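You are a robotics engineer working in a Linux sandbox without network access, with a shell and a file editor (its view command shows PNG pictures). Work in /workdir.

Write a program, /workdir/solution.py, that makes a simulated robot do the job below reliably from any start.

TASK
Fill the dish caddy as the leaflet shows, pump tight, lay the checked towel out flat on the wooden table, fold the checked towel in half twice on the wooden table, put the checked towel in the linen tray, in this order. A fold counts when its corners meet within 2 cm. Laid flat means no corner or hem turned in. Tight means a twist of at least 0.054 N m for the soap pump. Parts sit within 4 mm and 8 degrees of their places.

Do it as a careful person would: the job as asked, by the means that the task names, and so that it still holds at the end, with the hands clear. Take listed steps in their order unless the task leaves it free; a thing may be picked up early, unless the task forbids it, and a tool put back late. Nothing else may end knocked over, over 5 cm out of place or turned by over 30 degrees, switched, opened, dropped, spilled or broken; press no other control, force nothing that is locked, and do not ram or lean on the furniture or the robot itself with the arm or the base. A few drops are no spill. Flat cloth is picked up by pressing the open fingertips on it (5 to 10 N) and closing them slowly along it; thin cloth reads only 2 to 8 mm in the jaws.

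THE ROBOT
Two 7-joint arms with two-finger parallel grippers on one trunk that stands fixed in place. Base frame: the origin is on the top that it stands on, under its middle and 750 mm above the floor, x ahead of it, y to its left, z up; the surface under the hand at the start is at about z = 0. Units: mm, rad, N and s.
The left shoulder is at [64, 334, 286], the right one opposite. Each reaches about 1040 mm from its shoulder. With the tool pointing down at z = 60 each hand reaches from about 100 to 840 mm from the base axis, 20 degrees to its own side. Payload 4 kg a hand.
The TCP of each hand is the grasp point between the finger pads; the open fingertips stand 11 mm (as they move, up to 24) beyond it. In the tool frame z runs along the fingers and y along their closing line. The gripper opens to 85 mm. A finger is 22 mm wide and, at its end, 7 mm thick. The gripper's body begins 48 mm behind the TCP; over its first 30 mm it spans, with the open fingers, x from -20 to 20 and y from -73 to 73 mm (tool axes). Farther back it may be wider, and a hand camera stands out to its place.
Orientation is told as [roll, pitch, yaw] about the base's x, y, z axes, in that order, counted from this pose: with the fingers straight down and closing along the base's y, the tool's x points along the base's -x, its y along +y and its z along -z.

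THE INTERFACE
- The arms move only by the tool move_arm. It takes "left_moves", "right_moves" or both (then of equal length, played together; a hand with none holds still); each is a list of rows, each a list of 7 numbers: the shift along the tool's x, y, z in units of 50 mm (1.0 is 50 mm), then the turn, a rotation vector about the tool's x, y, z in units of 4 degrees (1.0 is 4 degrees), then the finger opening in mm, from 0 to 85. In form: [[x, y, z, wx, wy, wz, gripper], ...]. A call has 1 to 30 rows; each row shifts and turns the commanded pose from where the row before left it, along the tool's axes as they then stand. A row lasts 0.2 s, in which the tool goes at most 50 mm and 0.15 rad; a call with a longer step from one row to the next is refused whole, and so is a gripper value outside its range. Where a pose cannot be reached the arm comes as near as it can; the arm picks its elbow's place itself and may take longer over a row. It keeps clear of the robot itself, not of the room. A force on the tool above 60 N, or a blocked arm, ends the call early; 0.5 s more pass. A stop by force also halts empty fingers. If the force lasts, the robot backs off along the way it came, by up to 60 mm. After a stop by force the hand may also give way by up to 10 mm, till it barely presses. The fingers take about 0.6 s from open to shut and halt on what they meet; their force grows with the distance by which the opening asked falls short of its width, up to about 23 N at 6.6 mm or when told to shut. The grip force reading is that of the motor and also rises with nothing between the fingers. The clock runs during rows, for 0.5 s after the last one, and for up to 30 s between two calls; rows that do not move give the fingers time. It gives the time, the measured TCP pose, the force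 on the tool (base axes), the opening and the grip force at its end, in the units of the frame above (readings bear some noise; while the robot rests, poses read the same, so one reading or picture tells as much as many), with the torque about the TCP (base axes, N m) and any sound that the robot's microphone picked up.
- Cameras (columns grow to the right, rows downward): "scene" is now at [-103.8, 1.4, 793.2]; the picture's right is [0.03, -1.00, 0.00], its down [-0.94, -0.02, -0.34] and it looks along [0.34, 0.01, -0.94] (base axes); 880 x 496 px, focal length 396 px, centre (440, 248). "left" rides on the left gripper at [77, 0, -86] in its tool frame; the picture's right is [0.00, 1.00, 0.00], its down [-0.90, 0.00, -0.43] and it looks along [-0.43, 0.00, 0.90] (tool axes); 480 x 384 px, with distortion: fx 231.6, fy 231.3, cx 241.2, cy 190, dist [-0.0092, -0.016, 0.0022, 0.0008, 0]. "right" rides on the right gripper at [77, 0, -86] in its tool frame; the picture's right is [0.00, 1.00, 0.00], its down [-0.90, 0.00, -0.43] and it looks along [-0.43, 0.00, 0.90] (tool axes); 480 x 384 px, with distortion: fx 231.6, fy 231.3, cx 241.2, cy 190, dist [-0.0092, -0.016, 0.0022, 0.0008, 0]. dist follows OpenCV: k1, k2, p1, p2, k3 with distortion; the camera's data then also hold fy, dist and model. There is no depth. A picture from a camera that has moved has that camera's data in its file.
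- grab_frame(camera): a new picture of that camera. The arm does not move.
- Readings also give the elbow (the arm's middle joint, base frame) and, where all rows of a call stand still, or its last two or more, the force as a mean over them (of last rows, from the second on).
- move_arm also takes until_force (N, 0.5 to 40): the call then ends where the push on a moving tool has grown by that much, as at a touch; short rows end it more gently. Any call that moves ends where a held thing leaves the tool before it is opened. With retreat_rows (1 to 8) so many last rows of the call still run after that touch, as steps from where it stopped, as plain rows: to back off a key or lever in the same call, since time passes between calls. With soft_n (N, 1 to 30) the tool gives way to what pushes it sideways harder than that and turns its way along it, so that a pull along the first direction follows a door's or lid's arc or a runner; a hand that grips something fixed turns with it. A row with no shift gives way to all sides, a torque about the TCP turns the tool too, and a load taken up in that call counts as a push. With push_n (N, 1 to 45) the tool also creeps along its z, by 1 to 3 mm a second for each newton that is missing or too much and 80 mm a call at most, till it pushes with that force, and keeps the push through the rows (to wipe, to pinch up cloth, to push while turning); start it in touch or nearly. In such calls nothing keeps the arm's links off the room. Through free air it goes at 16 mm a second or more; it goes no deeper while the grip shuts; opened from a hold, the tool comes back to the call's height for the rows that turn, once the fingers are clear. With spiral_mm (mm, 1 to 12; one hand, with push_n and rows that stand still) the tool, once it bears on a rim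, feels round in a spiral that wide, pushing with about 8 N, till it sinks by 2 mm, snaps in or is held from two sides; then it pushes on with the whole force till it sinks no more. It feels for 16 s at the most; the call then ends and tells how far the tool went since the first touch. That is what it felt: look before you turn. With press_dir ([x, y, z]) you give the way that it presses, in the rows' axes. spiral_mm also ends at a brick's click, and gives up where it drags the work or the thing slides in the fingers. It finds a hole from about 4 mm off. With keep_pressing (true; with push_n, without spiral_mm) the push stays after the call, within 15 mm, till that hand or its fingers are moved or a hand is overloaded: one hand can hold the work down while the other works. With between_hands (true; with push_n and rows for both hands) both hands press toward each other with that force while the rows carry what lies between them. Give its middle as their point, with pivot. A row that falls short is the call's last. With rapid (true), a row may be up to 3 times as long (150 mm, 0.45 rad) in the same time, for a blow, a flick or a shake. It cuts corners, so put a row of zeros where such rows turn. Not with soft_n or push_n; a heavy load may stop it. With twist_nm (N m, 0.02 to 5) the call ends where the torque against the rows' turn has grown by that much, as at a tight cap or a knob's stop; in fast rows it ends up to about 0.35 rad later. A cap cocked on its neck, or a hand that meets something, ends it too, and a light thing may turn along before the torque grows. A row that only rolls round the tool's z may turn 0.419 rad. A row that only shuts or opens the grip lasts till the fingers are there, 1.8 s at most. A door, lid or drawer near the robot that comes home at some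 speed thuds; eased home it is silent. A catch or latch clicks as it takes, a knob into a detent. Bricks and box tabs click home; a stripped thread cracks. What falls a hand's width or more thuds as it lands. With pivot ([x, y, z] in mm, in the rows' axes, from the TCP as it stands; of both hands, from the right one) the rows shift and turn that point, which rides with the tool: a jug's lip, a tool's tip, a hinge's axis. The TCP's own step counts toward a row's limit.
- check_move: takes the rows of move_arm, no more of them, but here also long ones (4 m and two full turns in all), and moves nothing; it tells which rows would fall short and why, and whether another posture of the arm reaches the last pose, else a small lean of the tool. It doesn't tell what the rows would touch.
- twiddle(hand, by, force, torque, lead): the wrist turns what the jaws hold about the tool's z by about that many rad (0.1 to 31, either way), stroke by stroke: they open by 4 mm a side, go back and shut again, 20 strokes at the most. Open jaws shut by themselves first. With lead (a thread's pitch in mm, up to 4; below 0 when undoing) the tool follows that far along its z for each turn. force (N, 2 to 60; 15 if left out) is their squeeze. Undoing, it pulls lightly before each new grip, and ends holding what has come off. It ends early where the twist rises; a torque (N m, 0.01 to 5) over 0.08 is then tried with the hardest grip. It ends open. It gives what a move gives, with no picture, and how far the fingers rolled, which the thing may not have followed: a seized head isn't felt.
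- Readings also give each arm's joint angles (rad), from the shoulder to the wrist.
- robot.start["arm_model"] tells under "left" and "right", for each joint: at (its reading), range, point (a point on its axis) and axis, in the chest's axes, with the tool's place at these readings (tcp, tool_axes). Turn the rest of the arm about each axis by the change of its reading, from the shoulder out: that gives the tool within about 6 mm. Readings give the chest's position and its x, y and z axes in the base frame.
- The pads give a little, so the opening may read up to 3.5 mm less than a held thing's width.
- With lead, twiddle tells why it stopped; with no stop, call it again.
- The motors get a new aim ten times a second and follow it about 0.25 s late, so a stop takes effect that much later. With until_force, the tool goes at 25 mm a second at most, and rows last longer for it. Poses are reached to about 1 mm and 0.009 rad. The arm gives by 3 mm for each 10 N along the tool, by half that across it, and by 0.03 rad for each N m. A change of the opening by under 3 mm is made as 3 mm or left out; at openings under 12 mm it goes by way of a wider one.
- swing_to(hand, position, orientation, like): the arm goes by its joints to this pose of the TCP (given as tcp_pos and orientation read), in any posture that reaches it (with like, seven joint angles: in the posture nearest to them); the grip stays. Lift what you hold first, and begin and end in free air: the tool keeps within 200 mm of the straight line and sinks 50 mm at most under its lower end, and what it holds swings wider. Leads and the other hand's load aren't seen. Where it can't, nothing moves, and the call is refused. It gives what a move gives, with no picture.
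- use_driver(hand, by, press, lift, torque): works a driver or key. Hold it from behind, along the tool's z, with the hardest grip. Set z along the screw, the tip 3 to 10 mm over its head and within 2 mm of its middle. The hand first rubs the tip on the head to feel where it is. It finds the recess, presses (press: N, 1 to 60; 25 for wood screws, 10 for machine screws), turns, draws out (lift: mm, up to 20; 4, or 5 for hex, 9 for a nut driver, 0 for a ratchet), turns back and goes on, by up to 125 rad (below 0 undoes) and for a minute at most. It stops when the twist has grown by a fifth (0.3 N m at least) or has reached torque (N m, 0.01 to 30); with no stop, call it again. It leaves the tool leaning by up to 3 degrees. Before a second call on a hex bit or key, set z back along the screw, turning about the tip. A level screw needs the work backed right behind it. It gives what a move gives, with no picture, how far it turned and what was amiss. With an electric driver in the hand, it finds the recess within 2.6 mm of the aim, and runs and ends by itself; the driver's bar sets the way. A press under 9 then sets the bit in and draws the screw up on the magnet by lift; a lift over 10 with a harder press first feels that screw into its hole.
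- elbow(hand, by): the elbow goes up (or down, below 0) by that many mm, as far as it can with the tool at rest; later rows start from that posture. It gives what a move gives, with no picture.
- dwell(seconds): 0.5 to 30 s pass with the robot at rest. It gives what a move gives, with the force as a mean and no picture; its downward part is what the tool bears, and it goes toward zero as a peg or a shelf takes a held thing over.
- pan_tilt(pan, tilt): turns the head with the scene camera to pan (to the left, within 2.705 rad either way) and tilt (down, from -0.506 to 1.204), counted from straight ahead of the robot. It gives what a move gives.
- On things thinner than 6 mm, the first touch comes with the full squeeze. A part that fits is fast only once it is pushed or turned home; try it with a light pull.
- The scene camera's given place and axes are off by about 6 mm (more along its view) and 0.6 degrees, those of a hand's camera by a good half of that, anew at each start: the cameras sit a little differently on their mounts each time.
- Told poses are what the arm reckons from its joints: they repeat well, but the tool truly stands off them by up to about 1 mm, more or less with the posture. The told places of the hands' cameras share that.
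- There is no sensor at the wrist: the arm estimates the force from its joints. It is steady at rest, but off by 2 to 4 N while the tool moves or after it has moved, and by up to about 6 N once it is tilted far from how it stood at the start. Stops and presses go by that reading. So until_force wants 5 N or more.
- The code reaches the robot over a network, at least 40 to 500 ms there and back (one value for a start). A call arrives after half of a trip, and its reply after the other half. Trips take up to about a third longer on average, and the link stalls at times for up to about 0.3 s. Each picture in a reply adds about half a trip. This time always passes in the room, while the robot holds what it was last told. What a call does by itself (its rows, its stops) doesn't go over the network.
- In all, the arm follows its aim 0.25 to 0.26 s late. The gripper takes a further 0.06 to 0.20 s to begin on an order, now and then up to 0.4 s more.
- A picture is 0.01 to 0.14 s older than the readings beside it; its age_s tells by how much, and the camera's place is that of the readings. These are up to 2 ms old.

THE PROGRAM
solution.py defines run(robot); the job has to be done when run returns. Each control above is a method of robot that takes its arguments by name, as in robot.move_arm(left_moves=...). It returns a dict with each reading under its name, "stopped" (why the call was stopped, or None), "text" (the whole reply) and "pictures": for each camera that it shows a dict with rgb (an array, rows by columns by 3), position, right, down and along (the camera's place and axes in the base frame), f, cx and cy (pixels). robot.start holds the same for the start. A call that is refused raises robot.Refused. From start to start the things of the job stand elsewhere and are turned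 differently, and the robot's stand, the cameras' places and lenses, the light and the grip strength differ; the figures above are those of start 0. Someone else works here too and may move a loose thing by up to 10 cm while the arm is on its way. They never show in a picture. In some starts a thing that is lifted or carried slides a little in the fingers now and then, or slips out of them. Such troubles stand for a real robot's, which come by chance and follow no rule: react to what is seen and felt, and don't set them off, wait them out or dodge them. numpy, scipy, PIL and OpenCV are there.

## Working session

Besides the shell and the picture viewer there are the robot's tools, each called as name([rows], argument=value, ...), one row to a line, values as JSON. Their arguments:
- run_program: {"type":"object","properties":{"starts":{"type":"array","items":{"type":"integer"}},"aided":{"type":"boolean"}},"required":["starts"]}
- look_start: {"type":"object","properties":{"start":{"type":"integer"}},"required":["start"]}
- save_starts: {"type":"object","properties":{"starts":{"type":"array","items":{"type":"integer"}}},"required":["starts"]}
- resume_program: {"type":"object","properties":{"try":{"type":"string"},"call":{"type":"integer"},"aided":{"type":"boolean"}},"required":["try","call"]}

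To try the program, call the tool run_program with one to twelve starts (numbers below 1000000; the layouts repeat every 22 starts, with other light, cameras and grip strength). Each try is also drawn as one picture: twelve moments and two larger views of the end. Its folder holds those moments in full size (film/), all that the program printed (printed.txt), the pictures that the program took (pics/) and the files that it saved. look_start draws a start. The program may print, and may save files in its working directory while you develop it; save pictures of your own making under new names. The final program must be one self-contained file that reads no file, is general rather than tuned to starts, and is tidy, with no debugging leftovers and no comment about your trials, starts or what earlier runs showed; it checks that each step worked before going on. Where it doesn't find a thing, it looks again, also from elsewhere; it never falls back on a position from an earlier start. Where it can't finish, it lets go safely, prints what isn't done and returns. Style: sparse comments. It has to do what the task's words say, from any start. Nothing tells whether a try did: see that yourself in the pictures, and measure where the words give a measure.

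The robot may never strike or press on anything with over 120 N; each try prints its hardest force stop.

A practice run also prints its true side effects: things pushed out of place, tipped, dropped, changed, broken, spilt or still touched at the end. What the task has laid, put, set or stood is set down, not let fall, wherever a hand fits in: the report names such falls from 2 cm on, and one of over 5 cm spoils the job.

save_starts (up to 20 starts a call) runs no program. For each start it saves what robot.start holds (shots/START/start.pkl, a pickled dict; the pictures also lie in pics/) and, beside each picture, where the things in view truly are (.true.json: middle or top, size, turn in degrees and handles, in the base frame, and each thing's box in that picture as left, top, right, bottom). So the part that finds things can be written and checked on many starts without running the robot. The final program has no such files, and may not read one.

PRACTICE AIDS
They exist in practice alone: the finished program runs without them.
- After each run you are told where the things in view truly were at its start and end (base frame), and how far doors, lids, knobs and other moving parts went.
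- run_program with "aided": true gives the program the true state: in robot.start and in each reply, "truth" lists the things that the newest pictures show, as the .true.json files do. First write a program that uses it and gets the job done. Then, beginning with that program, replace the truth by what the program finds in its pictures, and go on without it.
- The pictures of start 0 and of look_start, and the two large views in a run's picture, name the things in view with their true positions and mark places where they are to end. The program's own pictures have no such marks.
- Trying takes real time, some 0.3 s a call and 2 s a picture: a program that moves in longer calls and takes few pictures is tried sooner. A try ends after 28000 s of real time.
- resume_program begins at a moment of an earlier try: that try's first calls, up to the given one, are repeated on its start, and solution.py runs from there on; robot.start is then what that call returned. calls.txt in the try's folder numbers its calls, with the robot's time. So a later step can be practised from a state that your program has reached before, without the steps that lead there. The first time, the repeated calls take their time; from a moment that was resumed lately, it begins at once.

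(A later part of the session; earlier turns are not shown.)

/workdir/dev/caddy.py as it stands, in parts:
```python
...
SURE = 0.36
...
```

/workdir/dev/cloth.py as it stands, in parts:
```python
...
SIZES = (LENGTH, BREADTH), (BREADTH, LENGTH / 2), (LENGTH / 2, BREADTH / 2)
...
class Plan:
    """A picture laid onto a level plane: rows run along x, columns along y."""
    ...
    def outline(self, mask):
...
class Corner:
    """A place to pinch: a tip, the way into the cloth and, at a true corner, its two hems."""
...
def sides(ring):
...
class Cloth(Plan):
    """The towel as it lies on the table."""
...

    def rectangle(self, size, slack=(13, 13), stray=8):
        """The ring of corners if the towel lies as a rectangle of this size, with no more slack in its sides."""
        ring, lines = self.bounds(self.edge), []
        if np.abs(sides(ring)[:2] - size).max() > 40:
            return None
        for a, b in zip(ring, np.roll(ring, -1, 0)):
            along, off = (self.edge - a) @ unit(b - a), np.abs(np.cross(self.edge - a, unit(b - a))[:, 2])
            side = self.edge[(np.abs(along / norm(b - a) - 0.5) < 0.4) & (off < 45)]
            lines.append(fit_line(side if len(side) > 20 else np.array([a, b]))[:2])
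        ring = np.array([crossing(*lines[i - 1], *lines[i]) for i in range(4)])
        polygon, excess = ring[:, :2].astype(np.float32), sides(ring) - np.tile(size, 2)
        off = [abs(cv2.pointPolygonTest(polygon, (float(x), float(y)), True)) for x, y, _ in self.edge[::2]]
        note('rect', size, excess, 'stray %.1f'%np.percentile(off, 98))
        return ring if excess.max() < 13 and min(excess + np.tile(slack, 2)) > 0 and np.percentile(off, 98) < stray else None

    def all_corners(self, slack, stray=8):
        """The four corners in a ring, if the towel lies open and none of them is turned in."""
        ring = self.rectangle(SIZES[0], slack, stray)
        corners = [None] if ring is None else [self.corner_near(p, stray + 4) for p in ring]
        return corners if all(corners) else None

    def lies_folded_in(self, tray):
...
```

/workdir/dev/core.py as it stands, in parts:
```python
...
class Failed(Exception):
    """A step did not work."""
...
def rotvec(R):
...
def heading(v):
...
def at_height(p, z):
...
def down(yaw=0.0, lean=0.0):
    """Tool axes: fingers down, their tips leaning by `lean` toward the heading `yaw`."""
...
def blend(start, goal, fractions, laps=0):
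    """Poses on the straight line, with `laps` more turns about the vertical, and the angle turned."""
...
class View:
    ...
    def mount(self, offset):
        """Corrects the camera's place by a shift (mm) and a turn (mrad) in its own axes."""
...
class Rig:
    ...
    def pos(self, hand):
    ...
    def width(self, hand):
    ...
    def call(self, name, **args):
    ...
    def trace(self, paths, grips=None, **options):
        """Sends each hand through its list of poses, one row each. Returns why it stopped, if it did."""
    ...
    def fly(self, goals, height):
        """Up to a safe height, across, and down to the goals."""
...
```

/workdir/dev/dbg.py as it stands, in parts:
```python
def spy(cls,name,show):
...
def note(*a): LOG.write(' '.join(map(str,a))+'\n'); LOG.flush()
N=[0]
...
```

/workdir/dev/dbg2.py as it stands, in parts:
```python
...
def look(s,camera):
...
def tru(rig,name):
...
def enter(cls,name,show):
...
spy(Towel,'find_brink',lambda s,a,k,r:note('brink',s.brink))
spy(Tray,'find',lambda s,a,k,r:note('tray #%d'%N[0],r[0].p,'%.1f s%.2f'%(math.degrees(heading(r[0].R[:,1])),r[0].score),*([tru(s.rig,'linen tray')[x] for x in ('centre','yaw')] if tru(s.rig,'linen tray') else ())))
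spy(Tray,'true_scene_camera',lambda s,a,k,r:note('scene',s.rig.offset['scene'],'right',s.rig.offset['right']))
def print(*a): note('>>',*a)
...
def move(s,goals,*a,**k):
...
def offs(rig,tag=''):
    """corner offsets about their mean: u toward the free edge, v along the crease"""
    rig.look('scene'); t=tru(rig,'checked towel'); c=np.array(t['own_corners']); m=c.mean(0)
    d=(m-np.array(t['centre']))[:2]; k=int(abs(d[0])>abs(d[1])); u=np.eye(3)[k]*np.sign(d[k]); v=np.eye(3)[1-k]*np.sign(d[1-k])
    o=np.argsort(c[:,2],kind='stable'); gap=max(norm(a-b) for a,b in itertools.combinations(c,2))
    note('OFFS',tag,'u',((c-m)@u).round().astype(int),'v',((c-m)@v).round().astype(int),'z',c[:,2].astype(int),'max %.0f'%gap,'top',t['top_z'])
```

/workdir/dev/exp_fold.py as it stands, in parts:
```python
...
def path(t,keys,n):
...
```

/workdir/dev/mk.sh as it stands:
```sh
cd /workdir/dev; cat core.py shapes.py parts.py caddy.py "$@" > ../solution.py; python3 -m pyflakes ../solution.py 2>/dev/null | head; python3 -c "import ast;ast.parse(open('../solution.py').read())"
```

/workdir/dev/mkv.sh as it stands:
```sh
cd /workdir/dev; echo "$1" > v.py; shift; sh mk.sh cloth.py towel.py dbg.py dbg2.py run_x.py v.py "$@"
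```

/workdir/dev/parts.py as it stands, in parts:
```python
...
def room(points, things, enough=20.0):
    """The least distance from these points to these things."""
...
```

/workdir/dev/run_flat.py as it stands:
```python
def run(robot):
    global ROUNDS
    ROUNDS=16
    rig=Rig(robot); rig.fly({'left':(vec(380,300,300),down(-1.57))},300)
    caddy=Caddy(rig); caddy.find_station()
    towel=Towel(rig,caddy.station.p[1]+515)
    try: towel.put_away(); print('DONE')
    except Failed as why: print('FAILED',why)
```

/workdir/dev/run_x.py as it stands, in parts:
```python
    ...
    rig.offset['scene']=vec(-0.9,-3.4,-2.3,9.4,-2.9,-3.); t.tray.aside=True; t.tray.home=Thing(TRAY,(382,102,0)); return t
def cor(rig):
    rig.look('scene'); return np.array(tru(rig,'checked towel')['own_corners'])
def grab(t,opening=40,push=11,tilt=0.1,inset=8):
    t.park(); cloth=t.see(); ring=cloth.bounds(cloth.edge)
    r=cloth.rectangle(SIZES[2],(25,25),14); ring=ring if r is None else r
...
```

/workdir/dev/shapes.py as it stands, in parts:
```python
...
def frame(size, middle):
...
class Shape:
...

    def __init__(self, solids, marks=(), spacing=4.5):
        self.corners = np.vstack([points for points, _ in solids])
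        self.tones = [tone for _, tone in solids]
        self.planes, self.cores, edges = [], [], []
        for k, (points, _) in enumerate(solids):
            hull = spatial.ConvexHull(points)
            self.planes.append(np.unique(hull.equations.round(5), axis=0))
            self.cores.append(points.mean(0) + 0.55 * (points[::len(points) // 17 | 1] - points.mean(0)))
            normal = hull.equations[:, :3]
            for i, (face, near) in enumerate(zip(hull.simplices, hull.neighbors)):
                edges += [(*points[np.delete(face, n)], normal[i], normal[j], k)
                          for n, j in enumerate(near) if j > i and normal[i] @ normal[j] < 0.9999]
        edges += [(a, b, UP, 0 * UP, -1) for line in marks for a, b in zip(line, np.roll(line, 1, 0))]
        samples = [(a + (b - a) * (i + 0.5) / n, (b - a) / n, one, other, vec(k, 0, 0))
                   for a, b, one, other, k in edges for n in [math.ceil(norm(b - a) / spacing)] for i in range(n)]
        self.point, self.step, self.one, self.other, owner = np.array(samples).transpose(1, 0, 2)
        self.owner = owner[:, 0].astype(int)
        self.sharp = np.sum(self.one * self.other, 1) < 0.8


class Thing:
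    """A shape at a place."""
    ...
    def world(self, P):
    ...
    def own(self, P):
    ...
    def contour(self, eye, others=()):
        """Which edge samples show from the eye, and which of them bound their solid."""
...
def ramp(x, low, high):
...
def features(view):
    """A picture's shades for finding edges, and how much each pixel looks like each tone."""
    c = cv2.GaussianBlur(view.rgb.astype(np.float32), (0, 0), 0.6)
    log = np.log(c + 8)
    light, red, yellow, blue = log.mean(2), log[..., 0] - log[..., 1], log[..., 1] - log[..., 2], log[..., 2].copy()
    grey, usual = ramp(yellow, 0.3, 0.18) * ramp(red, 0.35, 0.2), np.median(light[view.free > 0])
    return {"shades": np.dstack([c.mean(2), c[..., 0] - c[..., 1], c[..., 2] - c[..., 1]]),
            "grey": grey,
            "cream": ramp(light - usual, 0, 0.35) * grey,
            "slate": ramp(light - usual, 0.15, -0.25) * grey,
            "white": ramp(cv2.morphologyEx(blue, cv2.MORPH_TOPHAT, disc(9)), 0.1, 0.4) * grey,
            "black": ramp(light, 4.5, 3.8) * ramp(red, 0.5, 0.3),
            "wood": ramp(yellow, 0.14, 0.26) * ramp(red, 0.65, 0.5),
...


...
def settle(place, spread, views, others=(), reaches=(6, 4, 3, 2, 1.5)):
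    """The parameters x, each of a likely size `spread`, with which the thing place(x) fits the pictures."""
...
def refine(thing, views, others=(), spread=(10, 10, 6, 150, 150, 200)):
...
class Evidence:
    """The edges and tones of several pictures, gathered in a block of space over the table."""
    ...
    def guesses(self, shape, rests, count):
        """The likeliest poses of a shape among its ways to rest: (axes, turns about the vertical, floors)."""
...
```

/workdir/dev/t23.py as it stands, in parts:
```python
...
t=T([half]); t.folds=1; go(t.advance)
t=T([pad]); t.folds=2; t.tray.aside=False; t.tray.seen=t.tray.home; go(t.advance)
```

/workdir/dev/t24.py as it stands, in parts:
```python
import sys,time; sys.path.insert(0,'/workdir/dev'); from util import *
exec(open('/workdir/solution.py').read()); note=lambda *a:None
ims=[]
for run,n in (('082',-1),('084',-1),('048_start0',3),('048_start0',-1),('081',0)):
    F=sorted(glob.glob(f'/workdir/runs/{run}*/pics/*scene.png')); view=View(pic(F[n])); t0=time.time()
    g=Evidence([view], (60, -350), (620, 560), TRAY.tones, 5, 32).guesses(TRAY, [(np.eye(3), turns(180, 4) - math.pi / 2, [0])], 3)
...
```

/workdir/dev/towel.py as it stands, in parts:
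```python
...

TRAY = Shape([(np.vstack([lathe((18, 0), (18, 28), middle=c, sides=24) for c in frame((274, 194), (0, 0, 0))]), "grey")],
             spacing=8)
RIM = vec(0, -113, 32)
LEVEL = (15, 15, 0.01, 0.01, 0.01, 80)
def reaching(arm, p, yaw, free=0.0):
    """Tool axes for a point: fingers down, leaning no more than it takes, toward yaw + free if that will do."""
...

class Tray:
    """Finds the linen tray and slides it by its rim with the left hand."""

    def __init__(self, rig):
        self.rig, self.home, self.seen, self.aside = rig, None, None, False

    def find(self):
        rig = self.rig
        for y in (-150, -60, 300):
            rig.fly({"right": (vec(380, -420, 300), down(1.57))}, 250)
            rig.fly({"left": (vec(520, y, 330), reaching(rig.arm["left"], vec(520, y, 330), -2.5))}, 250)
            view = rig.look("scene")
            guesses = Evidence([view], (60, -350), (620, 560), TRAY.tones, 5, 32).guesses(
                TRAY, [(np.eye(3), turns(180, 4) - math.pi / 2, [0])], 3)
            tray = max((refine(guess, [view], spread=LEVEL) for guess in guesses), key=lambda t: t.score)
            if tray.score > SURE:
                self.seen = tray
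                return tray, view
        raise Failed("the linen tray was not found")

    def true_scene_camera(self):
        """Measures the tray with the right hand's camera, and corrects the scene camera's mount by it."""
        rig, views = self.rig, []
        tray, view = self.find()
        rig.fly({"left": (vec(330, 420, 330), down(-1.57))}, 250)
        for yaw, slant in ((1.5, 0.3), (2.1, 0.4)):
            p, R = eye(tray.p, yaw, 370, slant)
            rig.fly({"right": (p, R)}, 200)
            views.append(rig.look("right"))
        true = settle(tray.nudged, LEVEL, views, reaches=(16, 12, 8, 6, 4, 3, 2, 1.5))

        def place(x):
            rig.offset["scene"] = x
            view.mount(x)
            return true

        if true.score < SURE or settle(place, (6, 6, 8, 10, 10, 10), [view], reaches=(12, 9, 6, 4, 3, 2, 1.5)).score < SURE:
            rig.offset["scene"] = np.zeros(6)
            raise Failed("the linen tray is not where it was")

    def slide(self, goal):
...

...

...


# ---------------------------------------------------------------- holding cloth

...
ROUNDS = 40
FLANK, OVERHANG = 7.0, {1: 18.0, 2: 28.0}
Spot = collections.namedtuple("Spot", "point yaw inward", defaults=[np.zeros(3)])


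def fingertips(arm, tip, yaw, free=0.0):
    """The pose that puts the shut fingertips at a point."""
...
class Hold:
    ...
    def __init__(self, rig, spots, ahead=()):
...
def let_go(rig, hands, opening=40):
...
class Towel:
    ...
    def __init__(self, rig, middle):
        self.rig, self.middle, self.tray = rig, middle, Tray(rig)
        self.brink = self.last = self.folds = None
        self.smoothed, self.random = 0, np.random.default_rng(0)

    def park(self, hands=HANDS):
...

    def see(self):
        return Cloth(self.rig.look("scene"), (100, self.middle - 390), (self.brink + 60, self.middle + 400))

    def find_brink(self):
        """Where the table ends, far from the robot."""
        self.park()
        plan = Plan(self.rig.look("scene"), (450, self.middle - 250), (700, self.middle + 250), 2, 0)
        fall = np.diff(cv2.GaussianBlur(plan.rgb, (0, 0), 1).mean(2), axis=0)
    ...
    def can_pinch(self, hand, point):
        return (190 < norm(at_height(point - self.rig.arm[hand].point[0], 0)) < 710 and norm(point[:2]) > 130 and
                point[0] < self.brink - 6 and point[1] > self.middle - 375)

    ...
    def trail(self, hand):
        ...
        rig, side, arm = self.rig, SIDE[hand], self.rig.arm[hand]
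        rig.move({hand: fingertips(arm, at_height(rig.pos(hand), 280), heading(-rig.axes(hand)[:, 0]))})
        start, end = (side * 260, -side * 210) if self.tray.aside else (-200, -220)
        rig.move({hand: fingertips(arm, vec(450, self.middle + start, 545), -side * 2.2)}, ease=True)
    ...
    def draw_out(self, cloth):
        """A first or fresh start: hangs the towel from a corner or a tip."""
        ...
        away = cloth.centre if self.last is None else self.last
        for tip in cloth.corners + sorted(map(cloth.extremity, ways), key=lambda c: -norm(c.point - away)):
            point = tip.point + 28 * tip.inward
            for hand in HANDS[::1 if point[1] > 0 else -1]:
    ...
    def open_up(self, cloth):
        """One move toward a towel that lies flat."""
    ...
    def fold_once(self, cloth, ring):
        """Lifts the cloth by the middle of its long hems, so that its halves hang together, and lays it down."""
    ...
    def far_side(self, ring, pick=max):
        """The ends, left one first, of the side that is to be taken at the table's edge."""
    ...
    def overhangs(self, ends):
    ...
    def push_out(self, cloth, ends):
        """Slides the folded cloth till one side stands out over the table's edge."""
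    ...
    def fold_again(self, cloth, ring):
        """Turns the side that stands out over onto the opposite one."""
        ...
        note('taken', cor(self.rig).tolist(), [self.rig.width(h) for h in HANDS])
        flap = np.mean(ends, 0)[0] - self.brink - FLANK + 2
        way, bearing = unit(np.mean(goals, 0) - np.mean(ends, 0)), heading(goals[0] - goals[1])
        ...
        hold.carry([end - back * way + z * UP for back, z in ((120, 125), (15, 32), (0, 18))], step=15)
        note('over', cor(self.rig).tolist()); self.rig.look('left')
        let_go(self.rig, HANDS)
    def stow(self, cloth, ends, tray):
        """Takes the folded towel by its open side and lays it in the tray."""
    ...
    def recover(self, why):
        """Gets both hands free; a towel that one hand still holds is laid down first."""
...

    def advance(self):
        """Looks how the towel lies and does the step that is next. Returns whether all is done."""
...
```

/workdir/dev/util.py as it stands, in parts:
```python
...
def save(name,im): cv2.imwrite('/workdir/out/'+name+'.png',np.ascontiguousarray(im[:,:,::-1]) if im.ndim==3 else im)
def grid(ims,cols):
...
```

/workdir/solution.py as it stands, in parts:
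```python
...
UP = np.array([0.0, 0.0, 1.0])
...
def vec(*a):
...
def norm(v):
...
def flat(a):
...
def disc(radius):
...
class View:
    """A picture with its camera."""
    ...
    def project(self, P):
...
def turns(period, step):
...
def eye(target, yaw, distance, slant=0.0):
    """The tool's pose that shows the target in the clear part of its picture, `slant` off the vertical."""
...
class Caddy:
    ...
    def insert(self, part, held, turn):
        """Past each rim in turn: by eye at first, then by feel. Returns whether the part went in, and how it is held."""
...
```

```bash
cd /workdir/dev; cp towel.py towel_v4.py; python3 - <<'E'
import re
s=open('shapes.py').read()
s=s.replace('''    def __init__(self, solids, marks=(), spacing=4.5):''','''    def __init__(self, solids, marks=(), spacing=4.5, cores=None):''')
s=s.replace('''        edges += [(a, b, UP, 0 * UP, -1) for line''','''        self.cores = cores or self.cores
        edges += [(a, b, UP, 0 * UP, -1) for line''')
s=s.replace('''            "grey": grey,
''','''            "grey": grey,
            "plain": grey * cv2.erode(ramp(red, -0.22, -0.12), disc(5)),
''')
open('shapes.py','w').write(s)
s=open('towel.py').read()
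s=s.replace('''for c in frame((274, 194), (0, 0, 0))]), "grey")],
             spacing=8)''','''for c in frame((274, 194), (0, 0, 0))]), "plain")],
             spacing=8, cores=[np.array([vec(146, 106, 0) * flat(a) / np.abs(flat(a)).max() + 24 * UP
                                         for a in turns(360, 10)])])''')
open('towel.py','w').write(s)
E
sh mk.sh cloth.py towel.py
cat > t25.py <<'E'
import sys,time; sys.path.insert(0,'/workdir/dev'); from util import *
exec(open('/workdir/solution.py').read()); note=lambda *a:None
ims=[];F=[]
for run in ('031','032','034'): 
    for d in sorted(glob.glob(f'/workdir/runs/{run}*')): F+=sorted(glob.glob(d+'/pics/*scene.png'))[1::14][:2]
for run in ('048','066','070','080','081','082','083','084'):
    G=sorted(glob.glob(f'/workdir/runs/{run}*/pics/*scene.png')); F+=[G[0],G[len(G)//2],G[-1]]
res=[]
for f in F:
    view=View(pic(f)); t0=time.time()
    g=Evidence([view], (60, -350), (620, 560), TRAY.tones, 5, 32).guesses(TRAY, [(np.eye(3), turns(180, 4) - math.pi / 2, [0])], 3)
    T=sorted([refine(x,[view],spread=LEVEL) for x in g],key=lambda t:-t.score); b=T[0]
    o=[t.score for t in T if norm(t.p-b.p)>15]
    im=view.rgb.copy()
    for uv in view.project(b.world(TRAY.point[b.contour(view.pos)[0]])): cv2.circle(im,tuple(np.rint(uv).astype(int).tolist()),1,(255,0,0),-1)
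    im=im[60:440,60:700].copy(); cv2.putText(im,'%s %.2f %.2f'%(f.split('/')[3][:3],b.score,max(o,default=0)),(5,30),0,1.1,(0,0,255),3)
    res.append((b.score,cv2.resize(im,None,fx=.42,fy=.42,interpolation=cv2.INTER_AREA)))
print([round(r[0],2) for r in res])
save('a',grid([r[1] for r in sorted(res,key=lambda r:r[0])[:25]],5))
E
python3 t25.py
```

```text
[0.49, 0.79, 0.64, 0.57, 0.5, 0.49, 0.78, 0.37, 0.64, 0.61, 0.5, 0.5, 0.51, 0.38, 0.41, 0.51, 0.5, 0.31, 0.51, 0.5, 0.51, 0.51, 0.5, 0.49, 0.5, 0.5, 0.38, 0.5, 0.5, 0.5, 0.52, 0.52, 0.52, 0.49]
```

View /workdir/out/a.png

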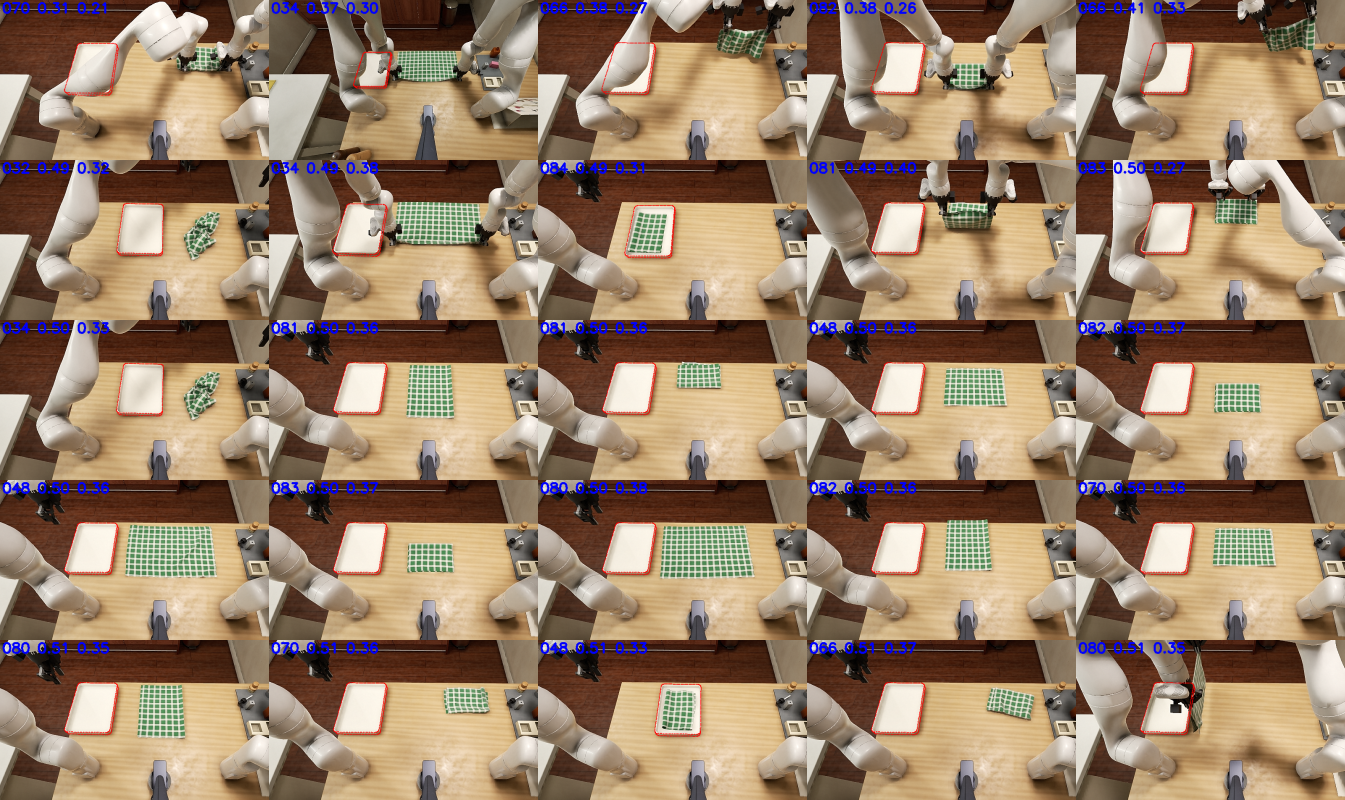

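```bash
cd /workdir/dev; python3 - <<'E'
s=open('towel.py').read()
a=s.index('class Tray:'); b=s.index('# ---------------------------------------------------------------- holding cloth')
s=s[:a]+'''class Tray:
    """Finds the linen tray and slides it by its rim with the left hand."""

    def __init__(self, rig):
        self.rig, self.home, self.seen = rig, None, None

    def find(self):
        """Returns the scene picture that shows the tray."""
        rig = self.rig
        for y in (None, -60, 300):
            if y:
                rig.fly({"left": (vec(520, y, 330), reaching(rig.arm["left"], vec(520, y, 330), -2.5))}, 250)
            view = rig.look("scene")
            guesses = Evidence([view], (60, -350), (620, 560), TRAY.tones, 5, 32).guesses(
                TRAY, [(np.eye(3), turns(180, 4) - math.pi / 2, [0])], 3)
            self.seen = max((refine(guess, [view], spread=LEVEL) for guess in guesses), key=lambda t: t.score)
            if self.seen.score > SURE:
                return view
        raise Failed("the linen tray was not found")

    def true_scene_camera(self):
        """Measures the tray with the right hand's camera, and corrects the scene camera's mount by it."""
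        rig, view, views = self.rig, self.find(), []
        for yaw, slant in ((1.5, 0.3), (2.1, 0.4)):
            rig.fly({"right": eye(self.seen.p, yaw, 370, slant)}, 200)
            views.append(rig.look("right"))
        true = settle(self.seen.nudged, LEVEL, views, reaches=(16, 12, 8, 6, 4, 3, 2, 1.5))

        def place(x):
            rig.offset["scene"] = x
            view.mount(x)
            return true

        if true.score < SURE or settle(place, (6, 6, 8, 10, 10, 10), [view], reaches=(12, 9, 6, 4, 3, 2, 1.5)).score < SURE:
            rig.offset["scene"] = np.zeros(6)
            raise Failed("the linen tray is not where it was")

    def stands_at(self, goal):
        return norm(self.seen.p - goal.p) < 14 and norm(rotvec(self.seen.R.T @ goal.R)) < 0.1

    def from_rim(self, point):
        return abs(np.max(np.abs(self.seen.own(point)[:2]) - (153, 113)))

    def is_hindered(self, cloth, goal):
        """Whether the towel lies on the tray or in its way."""
        way = blend((self.seen.p, self.seen.R), (goal.p, goal.R), np.linspace(0, 1, 6))[0]
        return room(cloth.edge + 10 * UP, [Thing(TRAY, *pose) for pose in way]) < -5

    def slide(self, goal):
        rig, hand = self.rig, "left"
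        start, end = ((t.world(RIM), down(heading(-t.R[:, 0]))) for t in (self.seen, goal))
        rig.grip[hand] = 28.0
        rig.fly({hand: (start[0] + 45 * UP, start[1])}, 130)
        try:
            if rig.move({hand: start}, step=12, until_force=10):
                raise Failed("the fingers met something on the way to the tray's rim")
            rig.trace({hand: [start] * 5}, [20, 12, 0, 0, 0])
            if not 2 < rig.width(hand) < 7:
                raise Failed("the tray's rim is not between the fingers")
            self.home = self.home or self.seen
            rig.move({hand: (end[0] + 2 * UP, end[1])}, step=20, ease=True)
        finally:
            let_go(rig, [hand], 24)


'''+s[b:]
s=s.replace('''    def see(self):
        return Cloth(self.rig.look("scene"), (100,''','''    def see(self, view=None):
        return Cloth(view or self.rig.look("scene"), (100,''')
s=s.replace('''        self.park()
        plan = Plan(''','''        self.park()
        plan = Plan(''')
s=s.replace('''                point[0] < self.brink - 6 and point[1] > self.middle - 375)''','''                point[0] < self.brink - 6 and point[1] > self.middle - 375 and self.tray.from_rim(point) > 36)''')
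s=s.replace('''if self.tray.aside else (-200, -220)''','''if self.tray.stands_at(self.aside) else (-200, -220)''')
s=s.replace('''        self.brink = self.last = self.folds = None
''','''        self.aside = Thing(TRAY, (385, middle + 415, 0))
        self.brink = self.last = self.folds = None
''')
s=s.replace('''        for tip in cloth.corners + sorted(map(cloth.extremity, ways), key=lambda c: -norm(c.point - away)):
''','''        tips = sorted(map(cloth.extremity, ways), key=lambda c: -norm(c.point - away))
        for tip in cloth.corners + tips + [Corner(cloth.centre, way) for way in ways]:
''')
s=s.replace("flap = np.mean(ends, 0)[0] - self.brink - FLANK + 2","flap = np.mean(ends, 0)[0] - self.brink - FLANK + 18")
a=s.index('    def advance(self):')
s=s[:a]+'''    def outline(self, cloth):
        """The ring of corners if the towel lies as the last step should have left it."""
        if not self.folds:
            self.folds = 0 if cloth.all_corners((11 + 3 * self.smoothed, 13)) else None
        ring = None if self.folds is None else cloth.rectangle(SIZES[self.folds], (22, 13), EXCESS[self.folds])
        if ring is None:
            self.folds = None
        return ring

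    def advance(self):
        """Looks how things lie and does the step that is next. Returns whether all is done."""
        tray = self.tray
        self.park()
        cloth = self.see(tray.find())
        if self.folds == 2 and cloth.lies_folded_in(tray.seen):
            if tray.stands_at(tray.home):
                return True
            return tray.slide(tray.home)
        ring = self.outline(cloth)
        ends = self.far_side(ring) if self.folds else None
        ready = self.folds and self.overhangs(ends)
        place = Thing(TRAY, (370, ends[0][1] + 135, 0)) if ready and self.folds == 2 else self.aside
        if not tray.stands_at(place):
            return self.draw_out(cloth) if tray.is_hindered(cloth, place) else tray.slide(place)
        if self.folds is None:
            return self.open_up(cloth)
        if self.folds == 0:
            return self.fold_once(cloth, ring)
        if not ready:
            return self.push_out(cloth, ends)
        return self.fold_again(cloth, ring) if self.folds == 1 else self.stow(cloth, ends, tray.seen)

    def put_away(self):
        self.rig.call("pan_tilt", pan=0, tilt=1.1)
        for _ in range(ROUNDS):
            try:
                if self.brink is None:
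                    self.park()
                    self.tray.true_scene_camera()
                    self.find_brink()
                if self.advance():
                    return
            except Failed as why:
                self.recover(why)
        raise Failed("the towel could not be put away")
'''
s=s.replace('''FLANK, OVERHANG = 7.0, {1: 18.0, 2: 28.0}
''','''FLANK, OVERHANG = 7.0, {1: 18.0, 2: 28.0}
EXCESS = (13, 13), (15, 10), (15, 19)
''')
s=s.replace('''        rig.move({hand: fingertips(arm, at_height(rig.pos(hand), 280)''','''        self.folds = None
        rig.move({hand: fingertips(arm, at_height(rig.pos(hand), 280)''')
open('towel.py','w').write(s)
s=open('cloth.py').read()
s=s.replace('''    def rectangle(self, size, slack=(13, 13), stray=8):
        """The ring of corners if the towel lies as a rectangle of this size, with no more slack in its sides."""''','''    def rectangle(self, size, less, more=(13, 13), stray=8):
        """The ring of corners if the towel lies as a rectangle of this size, give or take so much."""''')
s=s.replace('''        return ring if excess.max() < 13 and min(excess + np.tile(slack, 2)) > 0 and np.percentile(off, 98) < stray else None''','''        fits = np.all((excess > -np.tile(less, 2)) & (excess < np.tile(more, 2)))
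        return ring if fits and np.percentile(off, 98) < stray else None''')
s=s.replace("self.rectangle(SIZES[0], slack, stray)","self.rectangle(SIZES[0], slack, stray=stray)")
open('cloth.py','w').write(s)
s=open('dbg2.py').read()
s=s.replace('''spy(Tray,'find',lambda s,a,k,r:note('tray #%d'%N[0],r[0].p,'%.1f s%.2f'%(math.degrees(heading(r[0].R[:,1])),r[0].score),*([tru(s.rig,'linen tray')[x] for x in ('centre','yaw')] if tru(s.rig,'linen tray') else ())))''',
'''enter(Tray,'slide',lambda s,a,k:note('>> slide #%d'%N[0],s.seen.p,'%.1f s%.2f'%(math.degrees(heading(s.seen.R[:,1])),s.seen.score),*([tru(s.rig,'linen tray')[x] for x in ('centre','yaw')] if tru(s.rig,'linen tray') else ()),'->',a[0].p))''')
s=s.replace('''    rig.look('scene'); t=tru(rig,'checked towel'); c=np.array(t['own_corners']); m=c.mean(0)''','''    rig.look('scene'); t=tru(rig,'checked towel')
    if not t: return
    c=np.array(t['own_corners']); m=c.mean(0)''')
s+='''
def cor(rig):
    rig.look('scene'); t=tru(rig,'checked towel'); return np.array(t['own_corners'] if t else [0])
'''
open('dbg2.py','w').write(s)
E
sed -i "s/; self.rig.look('left')$//" towel.py
sed -i 's/ROUNDS=16/ROUNDS=24/' run_flat.py
sh mk.sh cloth.py towel.py dbg.py dbg2.py run_flat.py; cat t23.py mock.py | head -60; python3 t23.py | tail
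```

```text
from mock import *
import mock,time,glob
def T(pics):
    rig=Rig(Mock(pics)); t=Towel(rig,-45); t.brink=566; t.tray.aside=True; t.tray.home=Thing(TRAY,(382,102,0))
    rig.offset['scene']=vec(-0.9,-3.4,-2.3,9.4,-2.9,-3.); return t
def go(f):
    t0=time.time()
    try: f()
    except Failed as e: note('FAILED',e)
    note('--- %.1f s'%(time.time()-t0))
last=sorted(glob.glob('/workdir/runs/047_start0/pics/*scene.png'))[-1][9:]
flat_,half,pad='runs/037_start0/pics/188_scene.png','runs/041_start0/pics/231_scene.png','runs/043_start0/pics/256_scene.png'
for f in [last,flat_,'runs/036_start0/pics/161_scene.png','shots/19/pics/000_scene.png']:
    t=T([f]); go(t.advance)
t=T([half]); t.folds=1; go(t.advance)
t=T([pad]); t.folds=2; t.tray.aside=False; t.tray.seen=t.tray.home; go(t.advance)
from util import *
import math,os
os.chdir('/workdir/out')
exec(open('/workdir/solution.py').read())
class Mock:
    class Refused(Exception): pass
    def __init__(s,pics,start=0):
        s.start=pickle.load(open(f'/workdir/shots/{start}/start.pkl','rb')); s.now=dict(s.start); s.pics=pics; s.i=0
        s.arm={h:Arm(s.start['arm_model'][h],np.array(s.start['chest position'])) for h in HANDS}
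        s.now['stopped']=None; s.now['text']=''
    def reply(s): s.now=dict(s.now); return s.now
    def grab_frame(s,camera):
        r={}; r['pictures']={camera:pic('/workdir/'+s.pics[min(s.i,len(s.pics)-1)])}; s.i+=1; return r
    def put(s,h,p,R,q):
        s.now[h+'_tcp_pos']=p.round(1).tolist(); s.now[h+'_orientation']=Rotation.from_matrix(R@POINTING_DOWN).as_euler('xyz').tolist(); s.now[h+'_joint angles']=q.tolist()
        s.now[h+'_elbow']=s.arm[h].forward(q)[2][3].tolist()
    def move_arm(s,**k):
        s.now=dict(s.now)
        for h in HANDS:
            if h+'_moves' in k:
                p=np.array(s.now[h+'_tcp_pos']);R=Rotation.from_euler('xyz',s.now[h+'_orientation']).as_matrix()@POINTING_DOWN;q=np.array(s.now[h+'_joint angles']);w=9
                for r in k[h+'_moves']:
                    assert norm(r[:3])<=1.001 and norm(r[3:6])*math.radians(4)<=.1501 and 0<=r[6]<=85,r
                    p=p+R@np.array(r[:3])*50;R=R@rot(np.array(r[3:6])*math.radians(4)); q,miss=s.arm[h].follow(q,p,R); w=min(w,s.arm[h].margin(q),9 if miss<3 else -1)
                if w<-.02: note('   tight',h,p,round(w,2),q)
                s.put(h,p,R,q); s.now[h+'_width']=max(r[6],2.3)
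        s.now['t']+=.5+.2*len(k.get('left_moves') or k['right_moves']); return s.now
    def swing_to(s,hand,position,orientation,like):
        note('   swing',hand); s.put(hand,np.array(position),Rotation.from_euler('xyz',orientation).as_matrix()@POINTING_DOWN,np.array(like)); return s.reply()
    def elbow(s,hand,by): return s.reply()
    def pan_tilt(s,**k): return s.reply()
    def dwell(s,**k): return s.reply()
```

```bash
cd /workdir; cut -c1-200 out/log.txt | grep -v '^chk'
```

```text
see #3 t8 a0.97 [[221, -288], [544, -304], [556, 179], [227, 178]]
rect (492.0, 328.0) [-20.1  -4.9  -2.1  -3.1] stray 5.9
rect (492.0, 328.0) [-20.1  -4.9  -2.1  -3.1] stray 5.9
>> smooth #3
moved? 0.000
--- 0.3 s
see #13 t8 a0.99 [[220, -285], [549, -288], [563, 176], [232, 201]]
rect (492.0, 328.0) [  4.8  -0.3 -24.3   3.3] stray 4.4
rect (492.0, 328.0) [  4.8  -0.3 -24.3   3.3] stray 4.4
>> smooth #13
moved? 0.000
--- 0.3 s
see #23 t8 a0.88 [[228, -286], [521, -303], [537, 188], [268, 195]]
rect (492.0, 328.0) [ -8.4 -21.6  -2.1 -49. ] stray 11.9
rect (492.0, 328.0) [ -8.4 -21.6  -2.1 -49. ] stray 11.9
>> lay_out #23
moved? 0.000
pinch #30 l[525. 164.] y183 w2.3/0.3 r[ 510. -278.] y176 w2.3/0.0
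--- 0.3 s
see #40 t8 a0.25 []
>> slide #40 [402.   90.9  -0. ] 80.5 s0.56 -> [385. 370.   0.]
--- 0.2 s
see #50 t8 a0.51 [[281, -211], [523, -216], [525, 117], [282, 120]]
rect (328.0, 246.0) [ 5.4 -3.7  6.   1.5] stray 2.7
>> push_out #50
moved? 0.000
--- 0.3 s
see #61 t8 a0.25 [[353, -159], [518, -170], [516, 75], [353, 76]]
in tray [118. 529.   2.] [-21.4 -13.2]
rect (246.0, 164.0) [-3.2 -3.2  0.9 -1.6] stray 2.9
>> push_out #61
moved? 0.000
--- 0.3 s
```

run_program(starts=[0,3,11,19], aided=true)

```text
start 0: the program ran to its end; ended at 707 s after 331 calls; force stops 0; side effects: towel tray was pushed out of place; picture: runs/085_start0/film.png
truly, at the start (base frame, mm): drip cup middle [484.0, -642.0, 23.0], turned -109.0 degrees; palm brush middle [516.0, -540.0, 41.0], turned -167.0 degrees; dish sponge middle [353.0, -680.0, 32.0], turned -57.0 degrees; soap flask middle [346.0, -587.0, 57.0], turned 87.0 degrees; soap pump middle [433.0, -488.0, 20.0], turned -148.0 degrees; checked towel middle [363.0, -236.0, 21.0], its own corners [[432.0, -297.0, 1.0], [440.0, -201.0, 21.0], [220.0, -204.0, 1.0], [291.0, -288.0, 1.0]], 20% lying open; wooden table top [165.0, -230.0, 0.0], turned -90.0 degrees; towel tray top [382.0, 102.0, 4.0], turned 89.0 degrees; linen tray middle [382.0, 102.0, 14.0], turned 89.0 degrees; caddy board middle [365.0, -560.0, 35.0], turned 90.0 degrees; dish caddy middle [260.0, -560.0, 22.0], turned 90.0 degrees
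truly, at the end (base frame, mm): drip cup middle [484.0, -642.0, 23.0], turned -109.0 degrees; palm brush middle [516.0, -540.0, 41.0], turned -167.0 degrees; dish sponge middle [353.0, -680.0, 32.0], turned -57.0 degrees; soap flask middle [346.0, -587.0, 57.0], turned 87.0 degrees; soap pump middle [433.0, -488.0, 20.0], turned -148.0 degrees; checked towel middle [431.0, 28.0, 17.0], its own corners [[451.0, 9.0, 20.0], [400.0, -40.0, 2.0], [363.0, 37.0, 1.0], [526.0, 162.0, 7.0]], 25% lying open; wooden table top [165.0, -230.0, 0.0], turned -90.0 degrees; towel tray top [384.0, 370.0, 4.0], turned 90.0 degrees; caddy board middle [365.0, -560.0, 35.0], turned 90.0 degrees; dish caddy middle [260.0, -560.0, 22.0], turned 90.0 degrees; caddy leaflet middle [35.0, -664.0, 133.0], turned 89.0 degrees

start 3: the program ran to its end; ended at 915 s after 460 calls; force stops 0; side effects: towel tray was pushed out of place; picture: runs/085_start3/film.png
truly, at the start (base frame, mm): drip cup middle [534.0, -581.0, 21.0], turned 169.0 degrees; palm brush middle [490.0, -471.0, 41.0], turned 161.0 degrees; dish sponge middle [383.0, -666.0, 34.0], turned -89.0 degrees; soap flask middle [347.0, -552.0, 57.0], turned -79.0 degrees; soap pump middle [364.0, -459.0, 20.0], turned -35.0 degrees; checked towel middle [300.0, -263.0, 20.0], its own corners [[348.0, -368.0, 1.0], [397.0, -266.0, 5.0], [168.0, -212.0, 1.0], [266.0, -254.0, 15.0]], 23% lying open; wooden table top [165.0, -230.0, 0.0], turned -90.0 degrees; towel tray top [306.0, 130.0, 4.0], turned 64.0 degrees; caddy leaflet middle [38.0, -662.0, 133.0], turned 101.0 degrees; dish caddy middle [260.0, -560.0, 22.0], turned 90.0 degrees; caddy board middle [365.0, -560.0, 35.0], turned 90.0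 degrees; linen tray middle [306.0, 130.0, 14.0], turned 64.0 degrees
truly, at the end (base frame, mm): drip cup middle [534.0, -581.0, 21.0], turned 169.0 degrees; palm brush middle [490.0, -471.0, 41.0], turned 161.0 degrees; soap flask middle [347.0, -552.0, 57.0], turned -79.0 degrees; soap pump middle [364.0, -459.0, 20.0], turned -35.0 degrees; checked towel middle [384.0, -44.0, 2.0], its own corners [[216.0, 195.0, 8.0], [545.0, 203.0, 1.0], [557.0, -279.0, 10.0], [248.0, -259.0, 1.0]], 98% lying open; wooden table top [165.0, -230.0, 0.0], turned -90.0 degrees; towel tray top [388.0, 369.0, 4.0], turned 90.0 degrees; linen tray middle [388.0, 369.0, 14.0], turned 90.0 degrees; caddy board middle [365.0, -560.0, 35.0], turned 90.0 degrees; dish caddy middle [260.0, -560.0, 22.0], turned 90.0 degrees

start 11: the program ran to its end; ended at 445 s after 219 calls; force stops 0; side effects: none; picture: runs/085_start11/film.png
truly, at the start (base frame, mm): drip cup middle [479.0, -603.0, 23.0], turned 180.0 degrees; palm brush middle [345.0, -615.0, 41.0], turned -147.0 degrees; dish sponge middle [404.0, -515.0, 34.0], turned -14.0 degrees; soap flask middle [511.0, -534.0, 57.0], turned 172.0 degrees; soap pump middle [377.0, -395.0, 14.0], turned -90.0 degrees; checked towel middle [279.0, -154.0, 19.0], its own corners [[296.0, -255.0, 1.0], [351.0, -168.0, 1.0], [151.0, -86.0, 1.0], [312.0, -149.0, 51.0]], 22% lying open; wooden table top [165.0, -180.0, 0.0], turned -90.0 degrees; towel tray top [301.0, 183.0, 4.0], turned 98.0 degrees; caddy board middle [365.0, -510.0, 35.0], turned 90.0 degrees; dish caddy middle [260.0, -510.0, 22.0], turned 90.0 degrees; linen tray middle [301.0, 183.0, 14.0], turned 98.0 degrees; caddy leaflet middle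 [51.0, -620.0, 133.0], turned 91.0 degrees
truly, at the end (base frame, mm): drip cup middle [479.0, -603.0, 23.0], turned 180.0 degrees; palm brush middle [345.0, -615.0, 41.0], turned -147.0 degrees; dish sponge middle [404.0, -515.0, 34.0], turned -14.0 degrees; soap flask middle [511.0, -534.0, 57.0], turned 172.0 degrees; soap pump middle [377.0, -395.0, 14.0], turned -90.0 degrees; checked towel middle [292.0, 200.0, 8.0], its own corners [[182.0, 108.0, 6.0], [185.0, 100.0, 6.0], [184.0, 104.0, 9.0], [186.0, 115.0, 5.0]], 26% lying open; wooden table top [165.0, -180.0, 0.0], turned -90.0 degrees; towel tray top [301.0, 182.0, 4.0], turned 98.0 degrees; caddy board middle [365.0, -510.0, 35.0], turned 90.0 degrees; dish caddy middle [260.0, -510.0, 22.0], turned 90.0 degrees; linen tray middle [301.0, 182.0, 14.0], turned 98.0 degrees; caddy leaflet middle [51.0, -620.0, 133.0], turned 91.0 degrees

start 19: the program ran to its end; ended at 511 s after 266 calls; force stops 0; side effects: none; picture: runs/085_start19/film.png
truly, at the start (base frame, mm): drip cup middle [522.0, -608.0, 23.0], turned -4.0 degrees; palm brush middle [443.0, -554.0, 41.0], turned -73.0 degrees; dish sponge middle [421.0, -676.0, 33.0], turned 145.0 degrees; soap flask middle [435.0, -387.0, 23.0], turned 18.0 degrees; soap pump middle [360.0, -456.0, 12.0], turned 174.0 degrees; checked towel middle [243.0, -218.0, 19.0], its own corners [[282.0, -324.0, 1.0], [339.0, -228.0, 6.0], [109.0, -164.0, 1.0], [119.0, -182.0, 2.0]], 24% lying open; wooden table top [165.0, -230.0, 0.0], turned -90.0 degrees; towel tray top [370.0, 95.0, 4.0], turned 81.0 degrees; caddy board middle [365.0, -560.0, 35.0], turned 90.0 degrees; dish caddy middle [260.0, -560.0, 22.0], turned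 90.0 degrees; linen tray middle [370.0, 95.0, 14.0], turned 81.0 degrees; caddy leaflet middle [77.0, -668.0, 133.0], turned 86.0 degrees
truly, at the end (base frame, mm): drip cup middle [522.0, -608.0, 23.0], turned -4.0 degrees; palm brush middle [443.0, -554.0, 41.0], turned -73.0 degrees; dish sponge middle [421.0, -676.0, 33.0], turned 145.0 degrees; soap flask middle [435.0, -387.0, 23.0], turned 18.0 degrees; soap pump middle [360.0, -456.0, 12.0], turned 174.0 degrees; checked towel middle [366.0, 115.0, 8.0], its own corners [[233.0, 65.0, 7.0], [236.0, 50.0, 5.0], [239.0, 52.0, 19.0], [235.0, 68.0, 5.0]], 26% lying open; wooden table top [165.0, -230.0, 0.0], turned -90.0 degrees; towel tray top [369.0, 96.0, 4.0], turned 81.0 degrees; caddy board middle [365.0, -560.0, 35.0], turned 90.0 degrees; dish caddy middle [260.0, -560.0, 22.0], turned 90.0 degrees; caddy leaflet middle [77.0, -668.0, 133.0], turned 86.0 degrees; linen tray middle [369.0, 96.0, 14.0], turned 81.0 degrees
```

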